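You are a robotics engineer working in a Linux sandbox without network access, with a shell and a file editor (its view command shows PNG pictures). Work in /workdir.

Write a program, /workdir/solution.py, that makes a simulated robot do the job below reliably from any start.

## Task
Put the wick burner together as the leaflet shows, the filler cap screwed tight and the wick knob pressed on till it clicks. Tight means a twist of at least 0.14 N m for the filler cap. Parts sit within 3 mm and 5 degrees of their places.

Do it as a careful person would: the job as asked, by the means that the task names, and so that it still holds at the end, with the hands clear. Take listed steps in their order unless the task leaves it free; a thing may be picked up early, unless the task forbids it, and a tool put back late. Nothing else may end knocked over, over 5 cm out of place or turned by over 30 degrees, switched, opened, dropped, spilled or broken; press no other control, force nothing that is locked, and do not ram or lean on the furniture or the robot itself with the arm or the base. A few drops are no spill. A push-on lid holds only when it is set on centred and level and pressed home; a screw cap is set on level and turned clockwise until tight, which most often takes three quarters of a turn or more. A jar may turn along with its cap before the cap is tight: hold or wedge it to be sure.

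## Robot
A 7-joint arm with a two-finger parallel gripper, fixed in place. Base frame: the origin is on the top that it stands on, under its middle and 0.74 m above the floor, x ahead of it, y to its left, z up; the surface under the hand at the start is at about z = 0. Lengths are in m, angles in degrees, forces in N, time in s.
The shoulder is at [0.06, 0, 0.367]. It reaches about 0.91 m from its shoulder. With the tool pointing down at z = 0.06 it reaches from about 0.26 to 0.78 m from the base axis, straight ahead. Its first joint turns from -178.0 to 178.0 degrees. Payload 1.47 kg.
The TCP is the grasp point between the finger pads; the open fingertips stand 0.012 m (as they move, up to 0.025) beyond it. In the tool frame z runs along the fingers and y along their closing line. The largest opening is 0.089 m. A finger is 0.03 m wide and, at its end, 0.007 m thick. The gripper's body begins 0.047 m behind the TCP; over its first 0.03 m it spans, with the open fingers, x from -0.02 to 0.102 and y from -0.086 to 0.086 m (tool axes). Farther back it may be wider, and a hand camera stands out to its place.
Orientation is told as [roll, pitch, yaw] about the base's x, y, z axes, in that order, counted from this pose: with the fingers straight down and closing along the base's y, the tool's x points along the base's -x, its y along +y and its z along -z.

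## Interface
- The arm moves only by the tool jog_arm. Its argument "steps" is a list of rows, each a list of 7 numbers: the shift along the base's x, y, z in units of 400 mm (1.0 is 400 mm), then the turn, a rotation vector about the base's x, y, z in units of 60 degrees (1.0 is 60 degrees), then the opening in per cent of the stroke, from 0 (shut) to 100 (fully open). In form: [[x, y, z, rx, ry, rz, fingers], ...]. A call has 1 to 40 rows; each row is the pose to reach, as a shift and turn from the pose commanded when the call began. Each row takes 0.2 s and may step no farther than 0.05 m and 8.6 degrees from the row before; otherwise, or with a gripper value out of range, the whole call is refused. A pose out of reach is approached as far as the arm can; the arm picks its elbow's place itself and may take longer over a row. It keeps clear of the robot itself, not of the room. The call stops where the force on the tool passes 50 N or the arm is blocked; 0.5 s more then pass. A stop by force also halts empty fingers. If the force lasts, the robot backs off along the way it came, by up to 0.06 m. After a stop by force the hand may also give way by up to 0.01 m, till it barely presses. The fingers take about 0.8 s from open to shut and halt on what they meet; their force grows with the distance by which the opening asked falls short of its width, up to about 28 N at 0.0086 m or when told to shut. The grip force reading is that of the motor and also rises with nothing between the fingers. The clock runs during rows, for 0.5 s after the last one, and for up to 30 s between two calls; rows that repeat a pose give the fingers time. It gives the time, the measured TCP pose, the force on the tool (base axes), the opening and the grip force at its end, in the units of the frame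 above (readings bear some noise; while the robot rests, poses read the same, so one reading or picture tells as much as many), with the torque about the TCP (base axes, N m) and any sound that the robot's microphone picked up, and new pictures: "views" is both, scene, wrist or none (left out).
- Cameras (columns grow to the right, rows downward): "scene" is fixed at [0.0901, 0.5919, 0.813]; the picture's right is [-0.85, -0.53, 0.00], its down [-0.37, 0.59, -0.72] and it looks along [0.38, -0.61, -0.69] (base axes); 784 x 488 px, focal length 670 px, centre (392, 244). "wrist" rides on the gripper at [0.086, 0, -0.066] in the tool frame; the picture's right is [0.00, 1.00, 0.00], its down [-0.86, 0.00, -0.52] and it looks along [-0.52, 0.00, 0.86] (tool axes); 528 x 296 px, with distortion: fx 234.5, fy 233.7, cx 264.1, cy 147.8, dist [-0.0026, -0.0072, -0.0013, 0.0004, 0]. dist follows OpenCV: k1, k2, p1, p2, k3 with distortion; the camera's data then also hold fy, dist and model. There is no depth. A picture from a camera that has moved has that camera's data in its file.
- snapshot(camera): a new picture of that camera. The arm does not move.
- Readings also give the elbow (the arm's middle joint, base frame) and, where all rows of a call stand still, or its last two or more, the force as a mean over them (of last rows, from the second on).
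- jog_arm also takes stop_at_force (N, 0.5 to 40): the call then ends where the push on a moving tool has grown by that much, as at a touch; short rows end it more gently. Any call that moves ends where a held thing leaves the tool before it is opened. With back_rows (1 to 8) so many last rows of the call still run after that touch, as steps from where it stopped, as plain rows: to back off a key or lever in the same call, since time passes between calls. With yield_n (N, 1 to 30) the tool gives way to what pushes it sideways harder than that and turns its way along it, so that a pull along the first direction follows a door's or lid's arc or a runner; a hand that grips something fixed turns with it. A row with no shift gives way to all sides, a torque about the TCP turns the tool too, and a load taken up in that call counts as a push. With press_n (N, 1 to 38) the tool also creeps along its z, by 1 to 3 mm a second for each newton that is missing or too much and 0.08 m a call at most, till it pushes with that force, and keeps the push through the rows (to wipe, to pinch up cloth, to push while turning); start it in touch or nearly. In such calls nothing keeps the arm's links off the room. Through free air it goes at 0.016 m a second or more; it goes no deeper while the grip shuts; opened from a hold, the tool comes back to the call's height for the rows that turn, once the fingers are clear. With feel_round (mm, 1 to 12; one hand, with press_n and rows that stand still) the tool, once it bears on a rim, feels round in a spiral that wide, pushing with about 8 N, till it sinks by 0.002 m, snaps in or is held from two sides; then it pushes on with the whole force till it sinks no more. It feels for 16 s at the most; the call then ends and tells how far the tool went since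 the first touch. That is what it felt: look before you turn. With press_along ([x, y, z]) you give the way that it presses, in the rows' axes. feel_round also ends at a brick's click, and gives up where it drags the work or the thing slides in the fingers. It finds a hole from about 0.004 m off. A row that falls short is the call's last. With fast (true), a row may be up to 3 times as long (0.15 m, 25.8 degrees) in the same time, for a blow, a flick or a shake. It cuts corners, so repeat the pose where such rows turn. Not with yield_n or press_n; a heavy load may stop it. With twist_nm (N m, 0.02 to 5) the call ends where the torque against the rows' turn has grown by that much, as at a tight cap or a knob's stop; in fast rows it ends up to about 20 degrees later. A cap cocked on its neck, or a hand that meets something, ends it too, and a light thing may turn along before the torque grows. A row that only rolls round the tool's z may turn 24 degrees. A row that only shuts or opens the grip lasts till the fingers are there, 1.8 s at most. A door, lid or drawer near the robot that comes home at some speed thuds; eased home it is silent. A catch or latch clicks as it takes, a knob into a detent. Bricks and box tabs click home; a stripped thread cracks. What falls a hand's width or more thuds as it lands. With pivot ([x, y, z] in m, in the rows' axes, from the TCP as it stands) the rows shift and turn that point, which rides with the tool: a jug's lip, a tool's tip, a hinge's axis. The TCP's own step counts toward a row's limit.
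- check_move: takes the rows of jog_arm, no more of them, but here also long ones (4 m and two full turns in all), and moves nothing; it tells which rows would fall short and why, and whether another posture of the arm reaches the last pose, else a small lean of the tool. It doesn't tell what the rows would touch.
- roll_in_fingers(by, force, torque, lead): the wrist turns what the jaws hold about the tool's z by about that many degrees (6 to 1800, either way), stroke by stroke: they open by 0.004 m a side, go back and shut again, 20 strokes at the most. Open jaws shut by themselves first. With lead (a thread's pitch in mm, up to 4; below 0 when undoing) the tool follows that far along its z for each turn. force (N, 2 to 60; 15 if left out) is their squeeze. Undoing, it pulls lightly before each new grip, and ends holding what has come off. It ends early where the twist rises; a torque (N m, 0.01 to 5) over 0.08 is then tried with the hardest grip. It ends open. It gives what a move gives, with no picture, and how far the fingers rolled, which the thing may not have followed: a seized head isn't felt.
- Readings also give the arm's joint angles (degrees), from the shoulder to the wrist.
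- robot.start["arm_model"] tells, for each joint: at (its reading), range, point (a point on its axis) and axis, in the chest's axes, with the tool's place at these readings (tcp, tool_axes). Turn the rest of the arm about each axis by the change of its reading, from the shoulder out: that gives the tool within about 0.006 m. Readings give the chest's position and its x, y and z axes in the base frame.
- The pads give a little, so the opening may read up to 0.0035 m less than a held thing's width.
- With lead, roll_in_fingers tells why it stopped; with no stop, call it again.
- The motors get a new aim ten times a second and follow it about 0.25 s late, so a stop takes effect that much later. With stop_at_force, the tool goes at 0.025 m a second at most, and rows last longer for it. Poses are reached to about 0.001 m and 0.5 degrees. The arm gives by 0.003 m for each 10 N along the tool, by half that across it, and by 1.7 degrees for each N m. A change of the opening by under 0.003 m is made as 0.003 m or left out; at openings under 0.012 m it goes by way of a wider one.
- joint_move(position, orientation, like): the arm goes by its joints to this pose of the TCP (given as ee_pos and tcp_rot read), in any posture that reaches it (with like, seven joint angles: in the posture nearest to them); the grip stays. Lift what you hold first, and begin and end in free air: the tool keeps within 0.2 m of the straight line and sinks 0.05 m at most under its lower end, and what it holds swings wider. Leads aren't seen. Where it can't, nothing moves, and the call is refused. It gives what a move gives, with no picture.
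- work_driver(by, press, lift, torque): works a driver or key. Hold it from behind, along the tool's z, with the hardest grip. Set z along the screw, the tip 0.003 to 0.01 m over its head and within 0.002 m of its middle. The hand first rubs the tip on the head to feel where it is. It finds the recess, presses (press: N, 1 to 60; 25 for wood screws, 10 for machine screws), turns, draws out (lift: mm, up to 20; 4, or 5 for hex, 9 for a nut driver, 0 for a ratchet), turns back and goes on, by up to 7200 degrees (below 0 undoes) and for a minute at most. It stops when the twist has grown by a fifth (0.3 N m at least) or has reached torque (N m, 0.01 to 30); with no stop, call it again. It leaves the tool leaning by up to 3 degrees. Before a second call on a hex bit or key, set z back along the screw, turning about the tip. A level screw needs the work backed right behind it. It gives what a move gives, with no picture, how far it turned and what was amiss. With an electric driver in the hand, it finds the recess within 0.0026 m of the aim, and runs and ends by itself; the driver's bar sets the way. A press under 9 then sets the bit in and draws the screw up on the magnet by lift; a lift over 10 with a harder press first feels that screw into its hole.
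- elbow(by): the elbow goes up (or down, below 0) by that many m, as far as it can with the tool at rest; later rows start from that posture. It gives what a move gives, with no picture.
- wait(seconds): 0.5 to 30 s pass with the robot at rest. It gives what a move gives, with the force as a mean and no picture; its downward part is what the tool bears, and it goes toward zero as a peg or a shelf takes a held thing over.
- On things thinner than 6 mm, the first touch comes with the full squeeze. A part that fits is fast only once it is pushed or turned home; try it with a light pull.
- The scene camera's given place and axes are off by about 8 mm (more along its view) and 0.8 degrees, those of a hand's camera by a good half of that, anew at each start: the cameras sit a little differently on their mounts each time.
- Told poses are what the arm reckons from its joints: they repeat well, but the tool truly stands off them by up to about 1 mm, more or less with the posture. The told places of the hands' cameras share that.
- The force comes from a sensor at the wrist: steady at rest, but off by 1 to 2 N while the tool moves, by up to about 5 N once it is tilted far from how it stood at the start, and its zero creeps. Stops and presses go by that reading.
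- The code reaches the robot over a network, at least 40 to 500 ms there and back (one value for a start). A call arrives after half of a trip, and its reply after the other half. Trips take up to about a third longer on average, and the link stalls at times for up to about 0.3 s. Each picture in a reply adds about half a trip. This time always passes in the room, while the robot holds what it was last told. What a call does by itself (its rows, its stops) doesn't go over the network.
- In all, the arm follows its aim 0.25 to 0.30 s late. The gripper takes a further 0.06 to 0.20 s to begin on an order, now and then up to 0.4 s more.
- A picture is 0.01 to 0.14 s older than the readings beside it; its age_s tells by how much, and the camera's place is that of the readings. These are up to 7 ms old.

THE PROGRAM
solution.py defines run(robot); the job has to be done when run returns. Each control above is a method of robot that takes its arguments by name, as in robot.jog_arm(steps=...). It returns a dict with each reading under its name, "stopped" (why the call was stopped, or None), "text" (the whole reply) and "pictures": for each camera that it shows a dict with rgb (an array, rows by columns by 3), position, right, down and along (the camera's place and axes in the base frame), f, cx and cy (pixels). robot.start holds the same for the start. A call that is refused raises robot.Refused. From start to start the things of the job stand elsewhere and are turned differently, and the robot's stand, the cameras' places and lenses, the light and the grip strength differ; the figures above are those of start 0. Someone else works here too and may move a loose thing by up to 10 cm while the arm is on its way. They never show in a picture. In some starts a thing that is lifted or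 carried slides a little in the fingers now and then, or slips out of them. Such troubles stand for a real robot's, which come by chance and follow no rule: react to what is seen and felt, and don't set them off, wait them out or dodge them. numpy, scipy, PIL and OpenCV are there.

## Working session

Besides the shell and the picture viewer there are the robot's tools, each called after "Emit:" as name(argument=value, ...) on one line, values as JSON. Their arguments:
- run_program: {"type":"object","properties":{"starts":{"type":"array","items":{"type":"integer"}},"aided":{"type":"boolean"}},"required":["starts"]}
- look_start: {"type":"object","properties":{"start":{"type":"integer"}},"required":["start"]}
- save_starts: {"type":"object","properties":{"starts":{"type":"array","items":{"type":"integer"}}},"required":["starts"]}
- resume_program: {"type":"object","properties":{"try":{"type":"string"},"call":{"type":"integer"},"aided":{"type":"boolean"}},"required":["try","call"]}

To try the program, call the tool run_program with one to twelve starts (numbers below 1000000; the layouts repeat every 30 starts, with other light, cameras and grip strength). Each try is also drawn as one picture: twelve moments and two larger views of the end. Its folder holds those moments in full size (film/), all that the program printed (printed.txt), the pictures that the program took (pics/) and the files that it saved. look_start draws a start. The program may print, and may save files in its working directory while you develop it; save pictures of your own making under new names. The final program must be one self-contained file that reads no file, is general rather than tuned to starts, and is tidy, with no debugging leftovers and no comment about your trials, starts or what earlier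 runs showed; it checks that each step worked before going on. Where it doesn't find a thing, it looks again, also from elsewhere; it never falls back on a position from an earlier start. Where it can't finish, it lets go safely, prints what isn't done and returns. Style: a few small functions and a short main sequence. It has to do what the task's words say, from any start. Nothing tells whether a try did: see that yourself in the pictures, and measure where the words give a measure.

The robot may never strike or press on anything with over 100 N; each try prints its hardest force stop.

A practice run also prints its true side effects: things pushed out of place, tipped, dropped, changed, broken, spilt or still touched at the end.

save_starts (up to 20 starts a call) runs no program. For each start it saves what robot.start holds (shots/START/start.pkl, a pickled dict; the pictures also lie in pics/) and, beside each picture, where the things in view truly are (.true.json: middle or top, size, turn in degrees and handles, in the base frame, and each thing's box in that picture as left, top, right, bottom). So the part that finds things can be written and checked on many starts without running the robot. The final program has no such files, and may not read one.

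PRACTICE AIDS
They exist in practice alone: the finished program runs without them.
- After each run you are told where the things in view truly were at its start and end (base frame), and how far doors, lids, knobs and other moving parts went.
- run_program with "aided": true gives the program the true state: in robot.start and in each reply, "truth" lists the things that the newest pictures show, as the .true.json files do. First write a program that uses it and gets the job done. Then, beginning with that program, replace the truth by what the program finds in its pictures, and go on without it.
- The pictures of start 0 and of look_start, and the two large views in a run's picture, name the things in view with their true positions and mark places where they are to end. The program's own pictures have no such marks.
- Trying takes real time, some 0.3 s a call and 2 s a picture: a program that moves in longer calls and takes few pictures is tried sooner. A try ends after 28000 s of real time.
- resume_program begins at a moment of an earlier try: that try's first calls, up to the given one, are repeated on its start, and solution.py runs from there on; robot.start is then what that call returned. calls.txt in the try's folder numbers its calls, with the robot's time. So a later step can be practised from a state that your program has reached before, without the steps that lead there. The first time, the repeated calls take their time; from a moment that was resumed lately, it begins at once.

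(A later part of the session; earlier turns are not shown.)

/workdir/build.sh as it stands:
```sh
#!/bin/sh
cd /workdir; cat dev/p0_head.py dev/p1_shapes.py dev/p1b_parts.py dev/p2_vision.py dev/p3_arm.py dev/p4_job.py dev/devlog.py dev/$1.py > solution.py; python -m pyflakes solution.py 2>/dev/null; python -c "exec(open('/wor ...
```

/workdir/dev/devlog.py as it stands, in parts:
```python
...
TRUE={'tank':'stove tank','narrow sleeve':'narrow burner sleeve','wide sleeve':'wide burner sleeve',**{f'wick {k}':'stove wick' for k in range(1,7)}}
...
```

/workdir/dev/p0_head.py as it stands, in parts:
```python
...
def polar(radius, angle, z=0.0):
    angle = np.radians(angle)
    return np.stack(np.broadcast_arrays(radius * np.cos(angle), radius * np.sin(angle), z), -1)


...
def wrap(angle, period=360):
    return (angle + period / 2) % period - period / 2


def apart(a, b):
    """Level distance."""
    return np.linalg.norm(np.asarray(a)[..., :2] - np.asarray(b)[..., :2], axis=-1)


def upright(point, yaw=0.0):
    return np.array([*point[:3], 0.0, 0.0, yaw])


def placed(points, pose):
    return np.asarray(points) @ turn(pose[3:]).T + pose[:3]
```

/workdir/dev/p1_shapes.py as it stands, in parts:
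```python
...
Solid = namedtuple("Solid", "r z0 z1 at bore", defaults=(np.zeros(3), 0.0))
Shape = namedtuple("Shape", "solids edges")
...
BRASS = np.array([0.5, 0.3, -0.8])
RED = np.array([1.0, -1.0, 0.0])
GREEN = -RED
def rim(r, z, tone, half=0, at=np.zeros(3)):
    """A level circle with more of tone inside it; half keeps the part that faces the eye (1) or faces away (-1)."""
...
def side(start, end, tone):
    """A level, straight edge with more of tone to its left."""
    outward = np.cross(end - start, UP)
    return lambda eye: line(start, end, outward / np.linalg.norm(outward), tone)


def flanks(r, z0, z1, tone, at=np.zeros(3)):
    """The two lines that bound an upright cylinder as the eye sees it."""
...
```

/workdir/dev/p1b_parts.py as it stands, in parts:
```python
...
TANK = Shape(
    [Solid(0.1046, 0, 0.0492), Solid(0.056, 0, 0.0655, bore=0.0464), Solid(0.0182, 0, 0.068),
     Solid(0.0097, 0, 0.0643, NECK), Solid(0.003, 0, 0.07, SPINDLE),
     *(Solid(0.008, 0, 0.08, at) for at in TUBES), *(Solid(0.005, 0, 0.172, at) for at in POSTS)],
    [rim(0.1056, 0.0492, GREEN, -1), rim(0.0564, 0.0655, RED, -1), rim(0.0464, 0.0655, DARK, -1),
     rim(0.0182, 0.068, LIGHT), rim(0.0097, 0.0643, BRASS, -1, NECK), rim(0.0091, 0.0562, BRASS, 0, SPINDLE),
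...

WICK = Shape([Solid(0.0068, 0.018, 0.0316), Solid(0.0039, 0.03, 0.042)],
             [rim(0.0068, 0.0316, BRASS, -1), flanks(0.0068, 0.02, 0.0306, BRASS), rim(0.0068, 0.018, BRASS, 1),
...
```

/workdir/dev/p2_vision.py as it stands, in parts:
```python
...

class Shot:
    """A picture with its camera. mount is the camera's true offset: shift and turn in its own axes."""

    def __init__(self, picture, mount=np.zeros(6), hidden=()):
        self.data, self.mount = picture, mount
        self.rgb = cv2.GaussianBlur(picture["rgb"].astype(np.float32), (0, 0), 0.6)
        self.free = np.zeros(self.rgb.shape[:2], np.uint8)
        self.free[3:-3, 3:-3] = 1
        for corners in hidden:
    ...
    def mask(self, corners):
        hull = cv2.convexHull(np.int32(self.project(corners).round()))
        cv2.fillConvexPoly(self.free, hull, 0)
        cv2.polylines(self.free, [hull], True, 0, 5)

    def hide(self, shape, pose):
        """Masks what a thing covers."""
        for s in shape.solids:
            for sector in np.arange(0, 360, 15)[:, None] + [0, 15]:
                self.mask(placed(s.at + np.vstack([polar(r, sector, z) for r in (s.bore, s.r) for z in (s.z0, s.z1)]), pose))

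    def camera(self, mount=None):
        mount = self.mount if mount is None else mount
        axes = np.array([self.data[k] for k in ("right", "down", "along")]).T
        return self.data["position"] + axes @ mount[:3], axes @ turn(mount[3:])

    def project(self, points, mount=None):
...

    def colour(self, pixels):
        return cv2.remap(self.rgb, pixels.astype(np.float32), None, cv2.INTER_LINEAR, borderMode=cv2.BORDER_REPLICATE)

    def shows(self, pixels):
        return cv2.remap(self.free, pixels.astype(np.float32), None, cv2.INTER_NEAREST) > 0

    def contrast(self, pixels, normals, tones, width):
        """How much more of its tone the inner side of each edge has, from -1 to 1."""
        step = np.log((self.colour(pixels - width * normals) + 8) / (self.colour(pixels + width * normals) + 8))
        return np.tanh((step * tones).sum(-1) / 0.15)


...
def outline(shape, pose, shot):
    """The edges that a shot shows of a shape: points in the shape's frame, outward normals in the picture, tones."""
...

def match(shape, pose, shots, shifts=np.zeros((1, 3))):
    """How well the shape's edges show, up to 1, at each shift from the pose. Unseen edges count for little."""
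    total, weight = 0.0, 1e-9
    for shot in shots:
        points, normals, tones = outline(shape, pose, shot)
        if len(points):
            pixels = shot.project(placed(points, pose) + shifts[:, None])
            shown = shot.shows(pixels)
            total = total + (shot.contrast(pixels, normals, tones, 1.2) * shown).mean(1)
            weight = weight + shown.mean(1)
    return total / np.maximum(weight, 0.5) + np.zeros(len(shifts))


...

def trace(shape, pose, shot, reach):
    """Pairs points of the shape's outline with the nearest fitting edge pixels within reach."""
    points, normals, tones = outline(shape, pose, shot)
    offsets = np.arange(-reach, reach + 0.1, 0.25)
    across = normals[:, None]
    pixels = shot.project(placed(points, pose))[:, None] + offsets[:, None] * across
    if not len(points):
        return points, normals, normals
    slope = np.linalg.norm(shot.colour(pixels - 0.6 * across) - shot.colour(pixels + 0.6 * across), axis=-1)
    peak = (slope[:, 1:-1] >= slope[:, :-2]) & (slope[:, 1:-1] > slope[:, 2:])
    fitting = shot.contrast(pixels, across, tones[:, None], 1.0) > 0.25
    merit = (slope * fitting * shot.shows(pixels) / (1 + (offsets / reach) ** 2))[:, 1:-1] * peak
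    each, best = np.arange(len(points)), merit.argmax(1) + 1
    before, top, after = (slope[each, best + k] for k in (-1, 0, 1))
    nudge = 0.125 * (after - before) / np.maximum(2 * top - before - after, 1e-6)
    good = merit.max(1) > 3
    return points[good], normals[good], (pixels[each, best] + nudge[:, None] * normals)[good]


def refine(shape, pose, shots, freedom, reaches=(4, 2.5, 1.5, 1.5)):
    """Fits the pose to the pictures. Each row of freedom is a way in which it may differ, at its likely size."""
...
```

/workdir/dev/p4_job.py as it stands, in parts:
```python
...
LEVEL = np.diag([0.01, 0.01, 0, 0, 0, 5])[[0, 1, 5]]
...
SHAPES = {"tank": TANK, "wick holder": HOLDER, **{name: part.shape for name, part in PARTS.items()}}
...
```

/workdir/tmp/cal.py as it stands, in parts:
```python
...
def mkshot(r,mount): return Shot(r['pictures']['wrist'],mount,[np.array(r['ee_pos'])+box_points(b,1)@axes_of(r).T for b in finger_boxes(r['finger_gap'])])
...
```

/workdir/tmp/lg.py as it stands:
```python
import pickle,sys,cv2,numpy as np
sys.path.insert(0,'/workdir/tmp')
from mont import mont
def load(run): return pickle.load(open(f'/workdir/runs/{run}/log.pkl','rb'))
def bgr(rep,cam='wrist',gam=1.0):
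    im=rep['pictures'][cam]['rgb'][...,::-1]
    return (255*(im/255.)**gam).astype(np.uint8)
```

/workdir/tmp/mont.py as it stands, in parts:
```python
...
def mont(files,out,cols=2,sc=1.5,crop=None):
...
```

View /workdir/tmp/a.png

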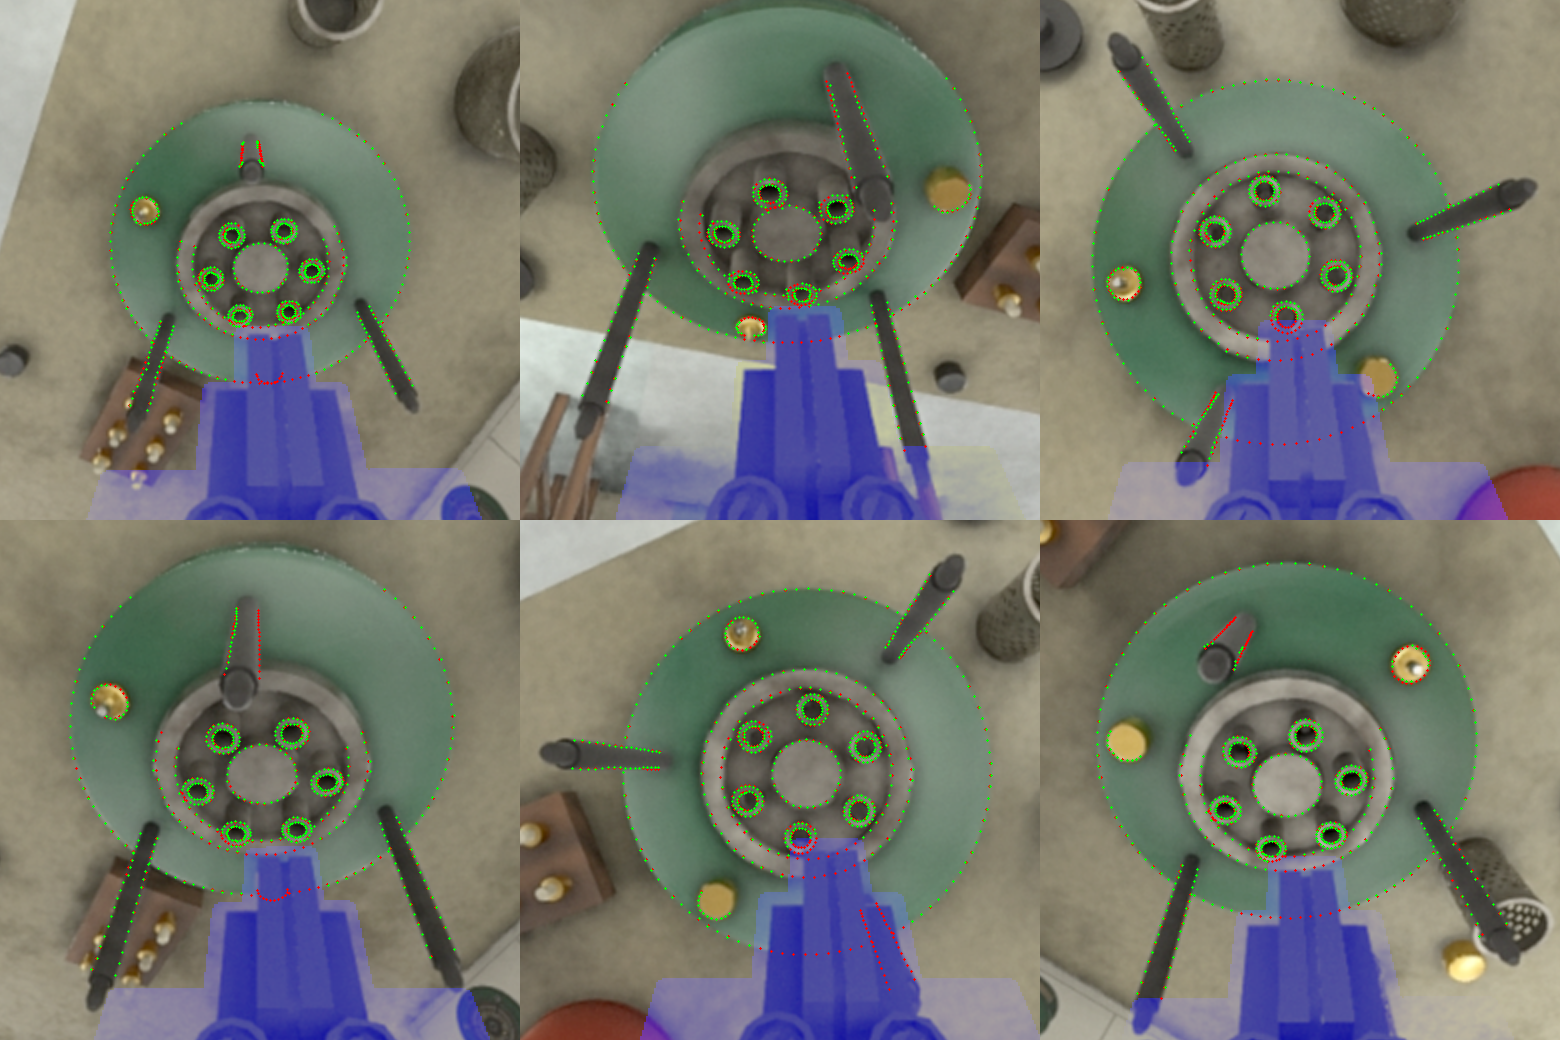

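```bash
cd /workdir && cat > tmp/c2.py <<'E'
__name__='x'; exec(open('/workdir/tmp/cal.py').read())
ims=[]
for st in (42,48,39):
    L=load(f'018_start{st}'); rs=[r for t,r in L if t=='survey']
    ims+=[bgr(r) for r in rs]+[cv2.resize(bgr([r for t,r in L if t=='scene'][0],'scene'),(528,296))]
mont(ims,'tmp/a.png',3,1)
E
python tmp/c2.py
```

```text
(no output)
```

View /workdir/tmp/a.png

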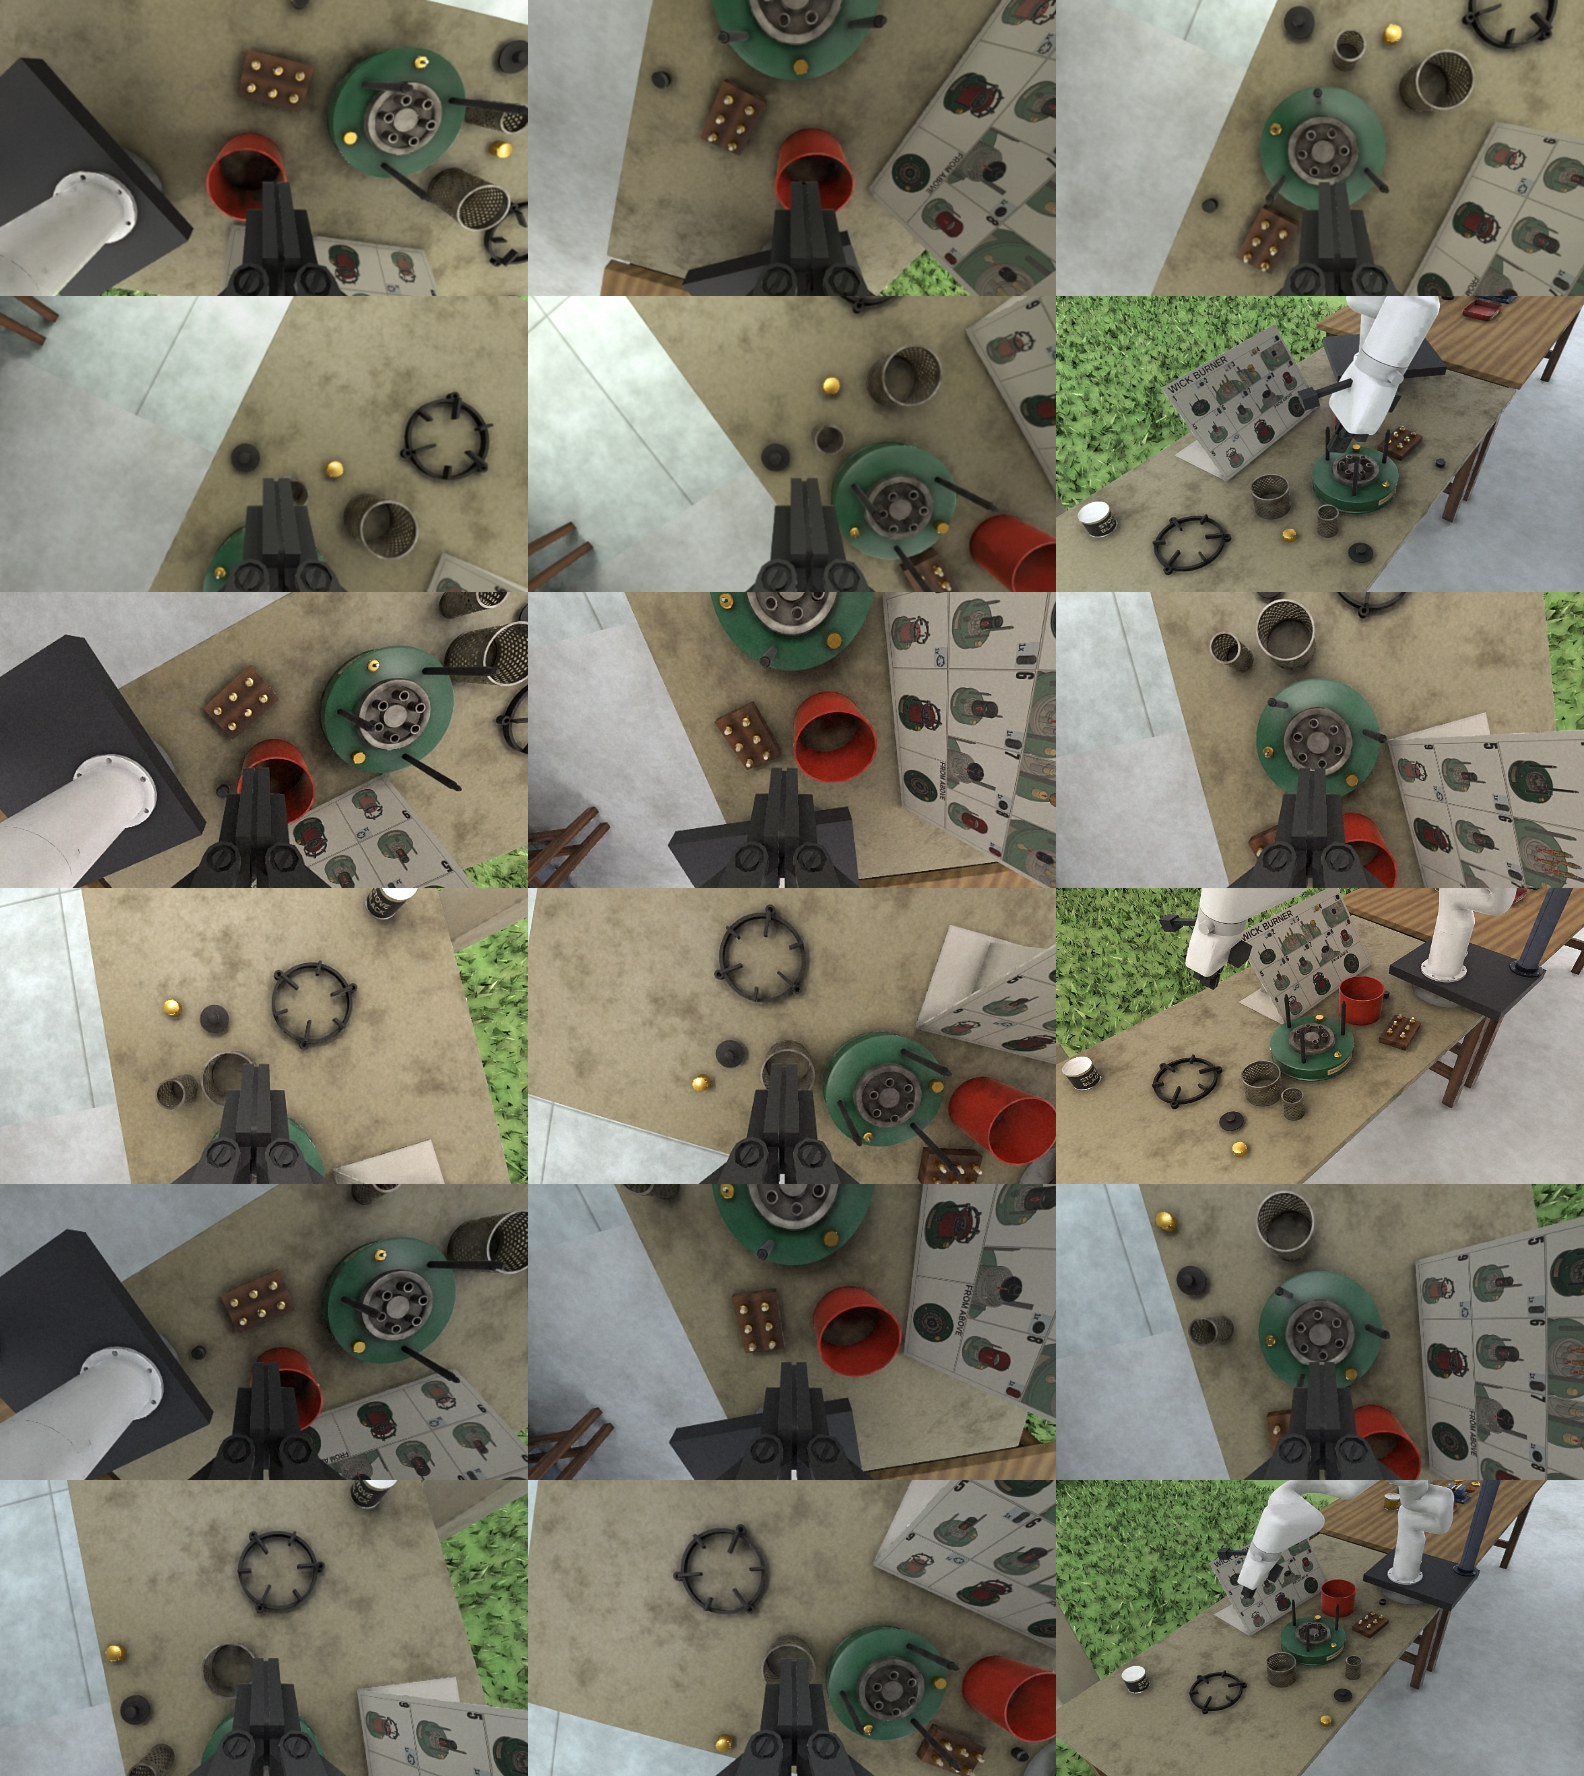

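```bash
cd /workdir
python - <<'E'
import re
s=open('dev/p2_vision.py').read()
a=s.index('def match('); b=s.index('def trace(')
s=s[:a]+'''def match(shape, pose, shots, shifts=np.zeros((1, 3)), slack=0.0):
    """How well the shape's edges show, up to 1, at each shift from the pose, if they may be off by slack."""
    total, weight = np.zeros((2, len(shifts)))
    for shot in shots:
        if shot.covers(pose[:3] + shifts).any():
            points, normals, tones = outline(shape, pose, shot)
            pixels = shot.project(placed(points, pose) + shifts[:, None])
            shown = shot.shows(pixels) / max(len(points), 1)
            width = 1.2 + slack * shot.data["f"] / np.linalg.norm(shot.camera()[0] - pose[:3])
            total += (shot.contrast(pixels, normals, tones, width) * shown).sum(1)
            weight += shown.sum(1)
    return total / (weight + 0.2)


def search(shape, shots, middle, span, step, yaws):
    """Upright poses within span of middle at which the shape shows well, the best first."""
    def grid(count, pitch):
        ticks = (np.arange(count) - (count - 1) / 2) * pitch
        return np.array([(x, y, 0) for x in ticks for y in ticks])

    tiles = int(np.ceil(span / step / 12))
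    count = int(np.ceil(2 * span / step / tiles))
    shifts, found = grid(count, step), []
    for tile in middle[:3] + grid(tiles, count * step):
        for yaw in yaws:
            scores = match(shape, upright(tile, yaw), shots, shifts, 0.4 * step)
            found.append((scores.max(), upright(tile + shifts[scores.argmax()], yaw)))
    return [pose for _, pose in sorted(found, key=lambda entry: -entry[0])]


'''+s[b:]
s=s.replace('''    def contrast(self''','''    def covers(self, points):
        """Whether the points lie in the picture or near it."""
        return (np.abs(self.project(points) / self.free.shape[::-1] - 0.5) < 0.68).all(-1)

    def contrast(self''')
open('dev/p2_vision.py','w').write(s)
s=open('dev/p1b_parts.py').read()
s=s.replace('''WICK = Shape''','''FACE = np.array([(0.0965, -0.21, 0), (0.0965, 0.21, 0), (-0.0375, 0.21, 0.265), (-0.0375, -0.21, 0.265)])
LEAFLET = Shape([Solid(0.03, 0, z + 0.02, np.array([0.07 - z / 2, y, 0]))
                 for y in np.linspace(-0.19, 0.19, 11) for z in np.linspace(0, 0.25, 6)],
                [side(FACE[k - 1], FACE[k], -BRASS) for k in range(4)])

WICK = Shape''')
open('dev/p1b_parts.py','w').write(s)
E
cat > tmp/c3.py <<'E'
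__name__='x'; exec(open('/workdir/tmp/cal.py').read())
import time,pickle,json,glob
# tank from scene picture
for st in range(30):
    s=pickle.load(open(f'/workdir/shots/{st}/start.pkl','rb')); T={t['name']:t for f in glob.glob(f'/workdir/shots/{st}/pics/*.true.json') for t in json.load(open(f))['things']}
    sh=Shot(s['pictures']['scene']); t0=time.time()
    R=Shape([Solid(0.1046,0,0.0492)],[rim(0.1056,0.0492,GREEN,-1),rim(0.1056,0.0,GREEN,1),flanks(0.1056,0.005,0.045,GREEN),rim(0.0564,0.06,RED)])
    c=search(R,[sh],np.array([0.35,0,0]),0.72,0.012,[0])
    sc=[match(R,p,[sh],slack=0.005)[0] for p in c[:4]]
    print(st,(c[0][:2]-T['stove tank']['centre'][:2]).round(3),[(round(a,2),round(apart(p,c[0]),2)) for a,p in zip(sc,c)],round(time.time()-t0,1))
E
python tmp/c3.py
```

```text
0 [ 0.023 -0.004] [(np.float64(0.71), np.float64(0.0)), (np.float64(0.29), np.float64(0.27)), (np.float64(0.19), np.float64(0.59)), (np.float64(0.18), np.float64(0.61))] 0.4
1 [-0.001  0.051] [(np.float64(0.63), np.float64(0.0)), (np.float64(0.22), np.float64(0.32)), (np.float64(0.22), np.float64(0.75)), (np.float64(0.2), np.float64(0.02))] 0.4
2 [-0.018 -0.011] [(np.float64(0.67), np.float64(0.0)), (np.float64(0.3), np.float64(0.02)), (np.float64(0.19), np.float64(0.81)), (np.float64(0.18), np.float64(0.71))] 0.3
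3 [-0.012  0.003] [(np.float64(0.74), np.float64(0.0)), (np.float64(0.53), np.float64(0.01)), (np.float64(0.26), np.float64(0.21)), (np.float64(0.22), np.float64(0.83))] 0.4
4 [-0.005 -0.016] [(np.float64(0.76), np.float64(0.0)), (np.float64(0.69), np.float64(0.01)), (np.float64(0.21), np.float64(0.3)), (np.float64(0.18), np.float64(0.72))] 0.3
5 [-0.018  0.01 ] [(np.float64(0.74), np.float64(0.0)), (np.float64(0.45), np.float64(0.01)), (np.float64(0.2), np.float64(0.72)), (np.float64(0.19), np.float64(0.19))] 0.3
6 [-0.003  0.012] [(np.float64(0.66), np.float64(0.0)), (np.float64(0.19), np.float64(0.26)), (np.float64(0.19), np.float64(0.59)), (np.float64(0.17), np.float64(0.81))] 0.3
7 [ 0.005 -0.013] [(np.float64(0.64), np.float64(0.0)), (np.float64(0.27), np.float64(0.74)), (np.float64(0.24), np.float64(0.24)), (np.float64(0.18), np.float64(0.68))] 0.3
8 [0.002 0.018] [(np.float64(0.62), np.float64(0.0)), (np.float64(0.22), np.float64(0.04)), (np.float64(0.21), np.float64(0.66)), (np.float64(0.21), np.float64(0.28))] 0.3
9 [ 0.004 -0.006] [(np.float64(0.69), np.float64(0.0)), (np.float64(0.44), np.float64(0.02)), (np.float64(0.2), np.float64(0.23)), (np.float64(0.19), np.float64(0.66))] 0.3
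10 [-0.005 -0.007] [(np.float64(0.73), np.float64(0.0)), (np.float64(0.48), np.float64(0.01)), (np.float64(0.21), np.float64(0.61)), (np.float64(0.17), np.float64(0.55))] 0.3
11 [0.029 0.009] [(np.float64(0.76), np.float64(0.0)), (np.float64(0.27), np.float64(0.17)), (np.float64(0.2), np.float64(0.54)), (np.float64(0.19), np.float64(0.2))] 0.3
12 [-0.02  -0.013] [(np.float64(0.7), np.float64(0.0)), (np.float64(0.26), np.float64(0.27)), (np.float64(0.2), np.float64(0.02)), (np.float64(0.17), np.float64(0.46))] 0.2
13 [ 0.008 -0.002] [(np.float64(0.62), np.float64(0.0)), (np.float64(0.23), np.float64(0.27)), (np.float64(0.21), np.float64(0.7)), (np.float64(0.18), np.float64(0.67))] 0.3
14 [ 0.021 -0.015] [(np.float64(0.7), np.float64(0.0)), (np.float64(0.27), np.float64(0.19)), (np.float64(0.23), np.float64(0.79)), (np.float64(0.23), np.float64(0.86))] 0.3
15 [-0.028  0.011] [(np.float64(0.7), np.float64(0.0)), (np.float64(0.61), np.float64(0.01)), (np.float64(0.2), np.float64(0.72)), (np.float64(0.19), np.float64(0.86))] 0.3
16 [-0.001 -0.017] [(np.float64(0.68), np.float64(0.0)), (np.float64(0.6), np.float64(0.01)), (np.float64(0.25), np.float64(0.97)), (np.float64(0.19), np.float64(0.21))] 0.3
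17 [-0.006  0.011] [(np.float64(0.72), np.float64(0.0)), (np.float64(0.64), np.float64(0.01)), (np.float64(0.2), np.float64(0.86)), (np.float64(0.18), np.float64(0.3))] 0.3
18 [0.009 0.005] [(np.float64(0.72), np.float64(0.0)), (np.float64(0.31), np.float64(0.02)), (np.float64(0.18), np.float64(0.91)), (np.float64(0.18), np.float64(0.77))] 0.3
19 [-0.001  0.008] [(np.float64(0.66), np.float64(0.0)), (np.float64(0.58), np.float64(0.01)), (np.float64(0.2), np.float64(0.79)), (np.float64(0.19), np.float64(0.7))] 0.3
20 [-0.002 -0.003] [(np.float64(0.77), np.float64(0.0)), (np.float64(0.5), np.float64(0.02)), (np.float64(0.16), np.float64(0.14)), (np.float64(0.14), np.float64(0.77))] 0.3
21 [-0.013 -0.013] [(np.float64(0.74), np.float64(0.0)), (np.float64(0.51), np.float64(0.02)), (np.float64(0.2), np.float64(0.92)), (np.float64(0.17), np.float64(0.54))] 0.3
22 [ 0.005 -0.029] [(np.float64(0.71), np.float64(0.0)), (np.float64(0.21), np.float64(1.14)), (np.float64(0.21), np.float64(0.19)), (np.float64(0.19), np.float64(0.64))] 0.3
23 [0.018 0.017] [(np.float64(0.66), np.float64(0.0)), (np.float64(0.23), np.float64(0.16)), (np.float64(0.19), np.float64(0.29)), (np.float64(0.19), np.float64(0.63))] 0.3
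24 [-0.002  0.007] [(np.float64(0.71), np.float64(0.0)), (np.float64(0.26), np.float64(0.02)), (np.float64(0.22), np.float64(0.32)), (np.float64(0.2), np.float64(0.31))] 0.3
25 [-0.01   0.004] [(np.float64(0.76), np.float64(0.0)), (np.float64(0.68), np.float64(0.01)), (np.float64(0.19), np.float64(1.06)), (np.float64(0.18), np.float64(0.6))] 0.3
26 [ 0.007 -0.007] [(np.float64(0.72), np.float64(0.0)), (np.float64(0.23), np.float64(0.17)), (np.float64(0.17), np.float64(0.93)), (np.float64(0.17), np.float64(0.97))] 0.3
27 [-0.006 -0.017] [(np.float64(0.73), np.float64(0.0)), (np.float64(0.42), np.float64(0.01)), (np.float64(0.19), np.float64(0.99)), (np.float64(0.19), np.float64(0.74))] 0.3
28 [ 0.01  -0.029] [(np.float64(0.69), np.float64(0.0)), (np.float64(0.31), np.float64(0.19)), (np.float64(0.25), np.float64(0.83)), (np.float64(0.24), np.float64(0.74))] 0.3
29 [ 0.02  -0.009] [(np.float64(0.76), np.float64(0.0)), (np.float64(0.3), np.float64(1.14)), (np.float64(0.27), np.float64(1.19)), (np.float64(0.18), np.float64(0.21))] 0.4
```

```bash
cd /workdir && cat > tmp/c4.py <<'E'
__name__='x'; exec(open('/workdir/tmp/cal.py').read()); exec(open('/workdir/dev/p4_job.py').read()); exec(open('/workdir/dev/devlog.py').read())
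import time,sys
SHAPES['leaflet']=LEAFLET
def find(shape,shots,middle,span,step,period):
    yaws=np.arange(0,period,15) if period else [0]
    found=[]
    for p in search(shape,shots,middle,span,step,yaws)[:6]:
        p=search(shape,shots,p,step,0.002,p[5]+np.arange(-8,9,4) if period else [0])[0]
        p=refine(shape,p,shots,LEVEL); found.append((match(shape,p,shots)[0],p))
    return sorted(found,key=lambda e:-e[0])
ORDER=[('wind shield',0.008,0),('leaflet',0.025,360),('pan support',0.006,120),('wick holder',0.01,180),('wide sleeve',0.004,0),('narrow sleeve',0.004,0),('flame spreader',0.005,0),('filler cap',0.005,0),('wick knob',0.005,0)]
for st in map(int,sys.argv[1:]):
    L=load(f'018_start{st}'); mount=[r for t,r in L if t=='mount'][0]; rs=[r for t,r in L if t in('survey',)]
    T={t['name']:t for _,r in L if isinstance(r,dict) for t in r.get('truth') or []}
    shots=[mkshot(r,mount) for r in rs]
    t=T['stove tank']; tank=refine(TANK,upright([*t['centre'][:2],0],t['yaw']-90),shots,LEVEL)
    for s in shots: s.hide(TANK,tank)
    out=[]
    for n,step,per in ORDER:
        t0=time.time(); f=find(SHAPES[n],shots,tank,0.55,step,per); sc,p=f[0]
        t=T.get(TRUE.get(n,n)); other=max([a for a,q in f if apart(q,p)>0.03],default=0)
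        out.append('%s %.2f/%.2f %s %.0fs'%(n.split()[-1][:4] if 'sleeve' not in n else n[:4],sc,other,((p[:2]-t['centre'][:2])*1e3).round().astype(int) if t else '?',time.time()-t0)+(' y%.0f'%wrap(p[5]-t['yaw'],per) if per and t else ''))
        for s in shots: s.hide(SHAPES[n],p)
    print(st,' | '.join(out),flush=True)
E
(python tmp/c4.py 31 36 39 43 > tmp/o1 2>&1 &  python tmp/c4.py 42 48 54 57 > tmp/o2 2>&1; wait); cat tmp/o1 tmp/o2
```

```text
Traceback (most recent call last):
  File "/workdir/tmp/c4.py", line 20, in <module>
    t0=time.time(); f=find(SHAPES[n],shots,tank,0.55,step,per); sc,p=f[0]
                      ~~~~^^^^^^^^^^^^^^^^^^^^^^^^^^^^^^^^^^^^
  File "/workdir/tmp/c4.py", line 7, in find
    for p in search(shape,shots,middle,span,step,yaws)[:6]:
             ~~~~~~^^^^^^^^^^^^^^^^^^^^^^^^^^^^^^^^^^^
  File "<string>", line 106, in search
  File "<string>", line 88, in match
  File "<string>", line 45, in shows
cv2.error: OpenCV(4.12.0) /io/opencv/modules/imgproc/src/imgwarp.cpp:1703: error: (-215:Assertion failed) !_map1.empty() in function 'remap'

Traceback (most recent call last):
  File "/workdir/tmp/c4.py", line 20, in <module>
    t0=time.time(); f=find(SHAPES[n],shots,tank,0.55,step,per); sc,p=f[0]
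                      ~~~~^^^^^^^^^^^^^^^^^^^^^^^^^^^^^^^^^^^^
  File "/workdir/tmp/c4.py", line 7, in find
    for p in search(shape,shots,middle,span,step,yaws)[:6]:
             ~~~~~~^^^^^^^^^^^^^^^^^^^^^^^^^^^^^^^^^^^
  File "<string>", line 106, in search
  File "<string>", line 88, in match
  File "<string>", line 45, in shows
cv2.error: OpenCV(4.12.0) /io/opencv/modules/imgproc/src/imgwarp.cpp:1703: error: (-215:Assertion failed) !_map1.empty() in function 'remap'
```

```bash
cd /workdir && python - <<'E'
s=open('dev/p2_vision.py').read()
a=s.index('    def colour('); b=s.index('    def covers(')
s=s[:a]+'''    def colour(self, pixels):
        return sample(self.rgb, pixels, cv2.INTER_LINEAR)

    def shows(self, pixels):
        return sample(self.free, pixels, cv2.INTER_NEAREST) > 0

'''+s[b:]
s=s.replace('''class Shot:''','''def sample(image, pixels, mode):
    if not pixels.size:
        return np.zeros(pixels.shape[:2] + image.shape[2:])
    return cv2.remap(image, pixels.astype(np.float32), None, mode, borderMode=cv2.BORDER_REPLICATE)


class Shot:''')
s=s.replace('''            for sector in np.arange(0, 360, 15)[:, None] + [0, 15]:
                self.mask(placed(s.at + np.vstack([polar(r, sector, z) for r in (s.bore, s.r) for z in (s.z0, s.z1)]), pose))
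''','''            around = np.arange(0, 360, 15)
            for sector in around[:, None] + [0, 15] if s.bore else [around]:
                self.mask(placed(s.at + np.vstack([polar(r, sector, z) for r in (s.bore, s.r) for z in (s.z0, s.z1)]), pose))
''')
s=s.replace('''    if not len(points):
        return points, normals, normals
''','')
open('dev/p2_vision.py','w').write(s)
s=open('dev/p1b_parts.py').read()
a=s.index('LEAFLET = '); b=s.index('WICK = Shape')
s=s[:a]+'''LEAFLET = Shape([Solid(0.03, 0, z, np.array([0.064 - z / 2, y, 0]))
                 for y in np.linspace(-0.18, 0.18, 10) for z in np.linspace(0.04, 0.26, 6)],
                [side(FACE[k - 1], FACE[k], -BRASS) for k in range(4)])

'''+s[b:]
open('dev/p1b_parts.py','w').write(s)
E
(timeout 550 python tmp/c4.py 31 36 39 > tmp/o1 2>&1 &  timeout 550 python tmp/c4.py 42 48 54 > tmp/o2 2>&1; wait); cat tmp/o1 tmp/o2
```

```text
31 shie 0.92/0.18 [1 1] 1s | leaf 0.32/0.31 [ 39 663] 31s y91 | supp 0.64/0.00 [4 7] 32s y30 | hold 0.40/0.37 [1 0] 6s y0 | wide 0.51/0.19 [1 1] 5s | narr 0.30/0.24 [ 228 -687] 3s | spre 0.86/0.67 [0 1] 1s | cap 0.83/0.36 [0 1] 1s | knob 0.84/0.83 [1 0] 1s
36 shie 0.92/0.20 [-1  2] 1s | leaf 0.40/0.40 [553 599] 26s y-63 | supp 0.69/0.00 [4 5] 31s y30 | hold 0.46/0.20 [-1  0] 6s y0 | wide 0.53/0.31 [0 1] 4s | narr 0.24/0.24 [-369   47] 4s | spre 0.91/0.67 [-1  1] 1s | cap 0.86/0.52 [-3  0] 1s | knob 0.84/0.80 [ 396 -391] 1s
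39 shie 0.91/0.24 [-1  2] 1s | leaf 0.42/0.38 [655 625] 27s y97 | supp 0.65/0.00 [0 7] 30s y30 | hold 0.49/0.32 [-1  1] 6s y-0 | wide 0.41/0.19 [0 0] 4s | narr 0.30/0.26 [1 1] 3s | spre 0.86/0.61 [0 2] 1s | cap 0.85/0.41 [1 0] 1s | knob 0.83/0.83 [-32 468] 1s
42 shie 0.82/0.22 [ 3 -1] 2s | leaf 0.47/0.37 [635 562] 31s y-92 | supp 0.62/0.00 [ 6 -1] 33s y26 | hold 0.42/0.39 [ 1 -2] 6s y-0 | wide 0.50/0.19 [ 0 -4] 5s | narr 0.40/0.27 [ 0 -3] 3s | spre 0.86/0.58 [ 0 -4] 1s | cap 0.71/0.49 [ 1 -3] 1s | knob 0.91/0.76 [1 0] 1s
48 shie 0.91/0.24 [3 1] 1s | leaf 0.42/0.38 [676 579] 28s y85 | supp 0.63/0.00 [1 6] 33s y29 | hold 0.39/0.28 [3 0] 6s y-1 | wide 0.44/0.23 [ 3 -1] 5s | narr 0.47/0.32 [ 3 -1] 3s | spre 0.86/0.61 [3 0] 1s | cap 0.75/0.51 [ 4 -3] 2s | knob 0.83/0.83 [-41 541] 2s
54 shie 0.90/0.20 [1 0] 1s | leaf 0.45/0.39 [792 104] 26s y96 | supp 0.68/0.00 [6 4] 30s y30 | hold 0.50/0.00 [0 1] 6s y0 | wide 0.49/0.17 [0 0] 5s | narr 0.40/0.21 [0 1] 3s | spre 0.85/0.58 [2 1] 1s | cap 0.83/0.53 [0 0] 2s | knob 0.82/0.80 [-1  0] 1s
```

```bash
cd /workdir && cat > tmp/c5.py <<'E'
__name__='x'; exec(open('/workdir/tmp/cal.py').read())
ims=[]
for st in (48,57):
    L=load(f'018_start{st}'); mount=[r for t,r in L if t=='mount'][0]
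    T={t['name']:t for _,r in L if isinstance(r,dict) for t in r.get('truth') or []}
    t=T['leaflet']; print(t); pose=upright([*t['centre'][:2],0],t['yaw']-90)
    a,b=np.meshgrid(np.linspace(-0.24,0.24,480),np.linspace(0.32,-0.03,350))
    P=np.stack([0.0965-0.134*b/0.297,a,0.265*b/0.297],-1)
    for s in [Shot(L[0][1]['pictures']['scene'])]+[mkshot(r,mount) for tg,r in L if tg=='survey'][1:3]:
        im=s.colour(s.project(placed(P,pose)))[...,::-1].astype(np.uint8).copy()
        cv2.rectangle(im,(30,23),(450,320),(0,0,255),1); ims.append(im)
mont(ims,'tmp/a.png',3,1)
E
python tmp/c5.py
```

```text
{'name': 'leaflet', 'centre': [0.271, -0.335, 0.133], 'size': [0.42, 0.193, 0.265], 'yaw': -175.0, 'tilt': 0, 'foot_top_z': [0.0, 0.265]}
{'name': 'leaflet', 'centre': [0.462, -0.242, 0.133], 'size': [0.42, 0.193, 0.265], 'yaw': -178.0, 'tilt': 0, 'foot_top_z': [0.0, 0.265]}
```

View /workdir/tmp/a.png

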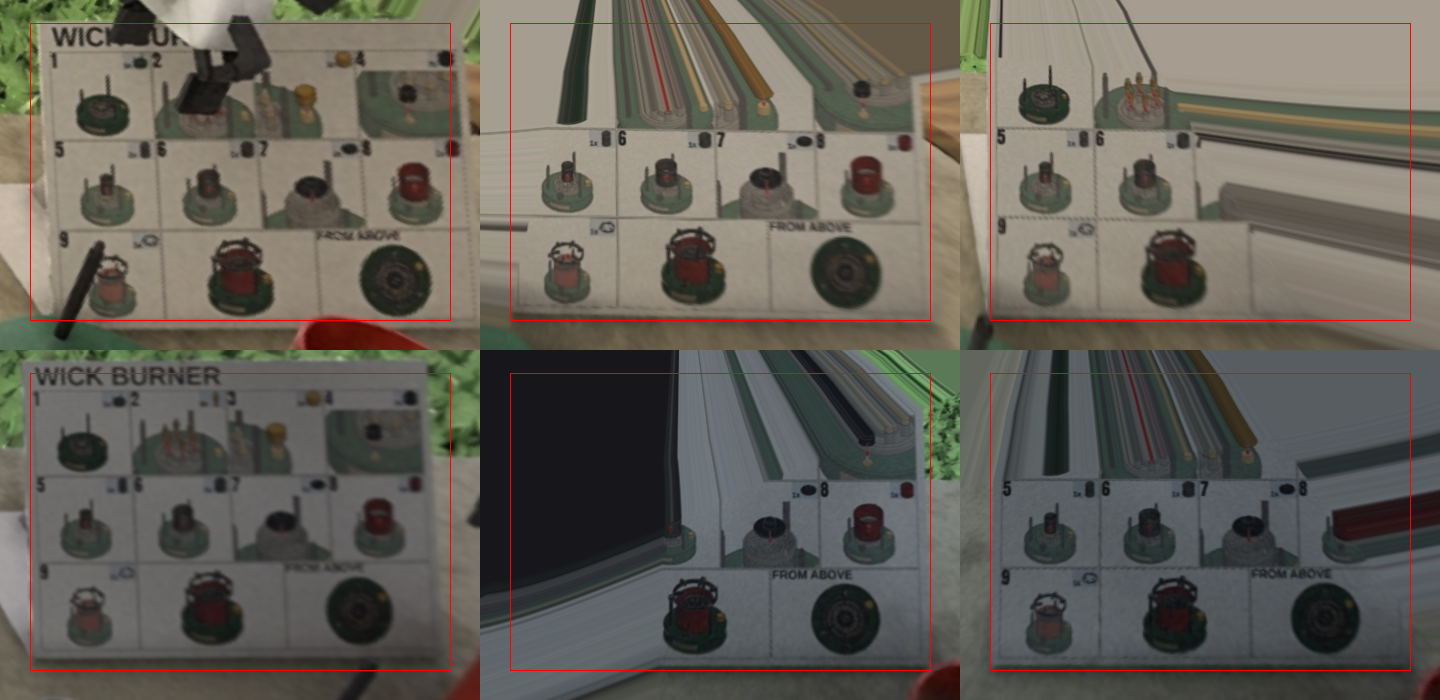

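```bash
cd /workdir && cat > tmp/c6.py <<'E'
__name__='x'; exec(open('/workdir/tmp/cal.py').read())
def hue(rgb): 
    l=np.log(rgb+8); return l-l.mean(-1,keepdims=True)
ims=[]
for st in (42,48,57,37):
    L=load(f'018_start{st}'); mount=[r for t,r in L if t=='mount'][0]
    T={t['name']:t for _,r in L if isinstance(r,dict) for t in r.get('truth') or []}
    c=np.r_[T['stove tank']['centre'][:2],0]
    S=[mkshot(r,mount) for tg,r in L if tg=='survey']
    ring=c+polar(0.16,np.arange(0,360,3))
    s=S[2]; px=s.project(ring[None]); tab=np.median(hue(s.colour(px))[s.shows(px)],0); print(tab)
    for s in (S[0],S[2],S[3]):
        d=np.linalg.norm(hue(cv2.GaussianBlur(s.rgb,(0,0),1))-tab,axis=-1)
        im=s.data['rgb'][...,::-1].copy(); im[d<0.1,0]=160; im[d<0.06,0]=255; ims.append(im)
mont(ims,'tmp/a.png',3,0.9)
E
python tmp/c6.py
```

```text
[ 0.1216  0.0593 -0.1818]
[ 0.1271  0.0418 -0.1718]
[ 0.0126  0.033  -0.045 ]
[ 0.1505  0.0601 -0.2117]
```

View /workdir/tmp/a.png

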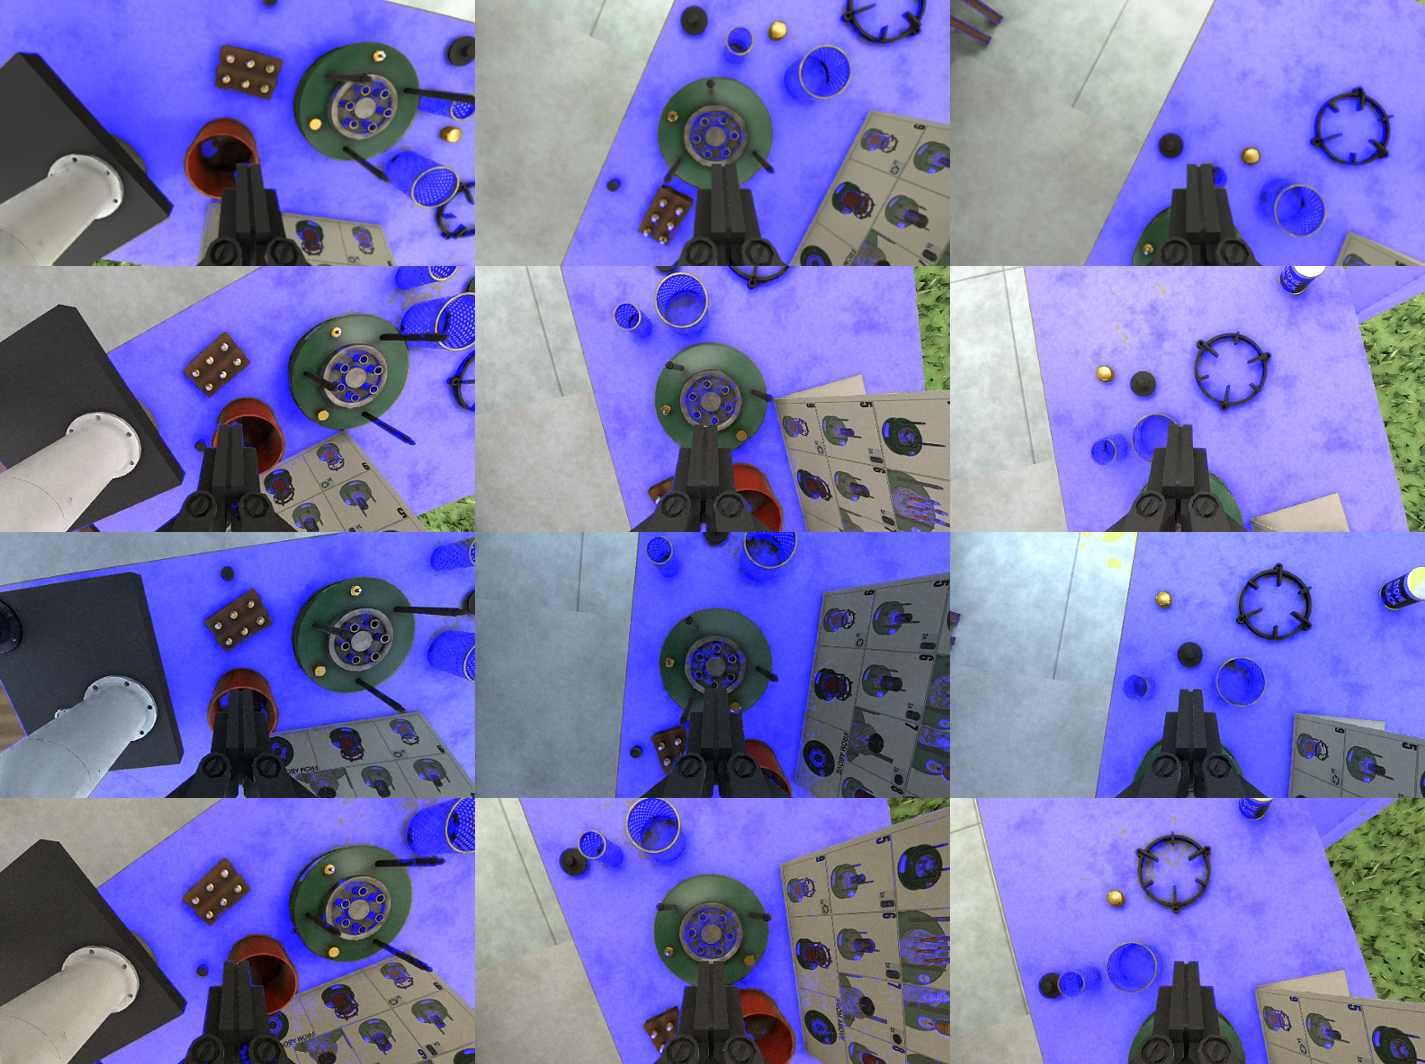

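```bash
cd /workdir && cat > tmp/c7.py <<'E'
__name__='x'; exec(open('/workdir/tmp/cal.py').read())
ims=[]
for run in ('009_start0','010_start0','015_start0'):
    L=load(run); print(run,[(i,t) for i,(t,r) in enumerate(L)])
E
python tmp/c7.py | cut -c1-900
```

```text
009_start0 [(0, 'start'), (1, 'tank'), (2, 'tank'), (3, 'tank'), (4, 'tank'), (5, 'tank'), (6, 'wick 1 look'), (7, 'wick 1 held'), (8, 'wick 1 held'), (9, 'wick 1 done'), (10, 'wick 2 look'), (11, 'wick 2 held'), (12, 'wick 2 held'), (13, 'wick 2 done'), (14, 'wick 3 look'), (15, 'wick 3 held'), (16, 'wick 3 held'), (17, 'wick 3 done'), (18, 'wick 4 look'), (19, 'wick 4 held'), (20, 'wick 4 held'), (21, 'wick 4 done'), (22, 'wick 5 look'), (23, 'wick 5 held'), (24, 'wick 5 held'), (25, 'wick 5 done'), (26, 'wick 6 look'), (27, 'wick 6 held'), (28, 'wick 6 held'), (29, 'wick 6 done')]
010_start0 [(0, 'start'), (1, 'tank'), (2, 'tank'), (3, 'tank'), (4, 'tank'), (5, 'tank'), (6, 'filler cap look'), (7, 'filler cap held'), (8, 'filler cap held'), (9, 'filler cap seated'), (10, 'filler cap done'), (11, 'wick knob look'), (12, 'wick knob held'), (13, 'wick knob held'), (14, 'wick knob seated'), (15, 'wick knob done')]
015_start0 [(0, 'narrow sleeve look'), (1, 'narrow sleeve held'), (2, 'narrow sleeve held'), (3, 'narrow sleeve held'), (4, 'narrow sleeve done'), (5, 'wide sleeve look'), (6, 'wide sleeve held'), (7, 'wide sleeve held'), (8, 'wide sleeve held'), (9, 'wide sleeve done'), (10, 'flame spreader look'), (11, 'flame spreader held'), (12, 'flame spreader held'), (13, 'flame spreader held'), (14, 'flame spreader done'), (15, 'wind shield look'), (16, 'wind shield held'), (17, 'wind shield held'), (18, 'wind shield held'), (19, 'wind shield done'), (20, 'pan support look'), (21, 'pan support held'), (22,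 'pan support held'), (23, 'pan support held'), (24, 'pan support done')]
```

```bash
cd /workdir && cat > tmp/c7.py <<'E'
__name__='x'; exec(open('/workdir/tmp/cal.py').read())
ims=[]
def crop(r,h,sc,cy):
    im=bgr(r,gam=0.7)[max(0,cy-h):cy+h,264-h:264+h]; return cv2.resize(im,(390,390),interpolation=cv2.INTER_CUBIC)
A,B,C=load('009_start0'),load('010_start0'),load('015_start0')
ims=[crop(A[6][1],50,4,150),crop(A[7][1],50,4,190),crop(A[8][1],50,4,190),crop(A[9][1],50,4,150),
     crop(B[6][1],50,4,150),crop(B[7][1],60,4,190),crop(B[11][1],50,4,150),crop(B[12][1],60,4,190),
     crop(C[0][1],90,4,130),crop(C[1][1],110,4,160),crop(C[5][1],130,4,140),crop(C[6][1],148,4,148),
     crop(C[10][1],70,4,140),crop(C[11][1],100,4,170),crop(C[16][1],148,4,148),crop(C[24][1],148,4,148)]
mont(ims,'tmp/a.png',4,1)
E
python tmp/c7.py
```

```text
(no output)
```

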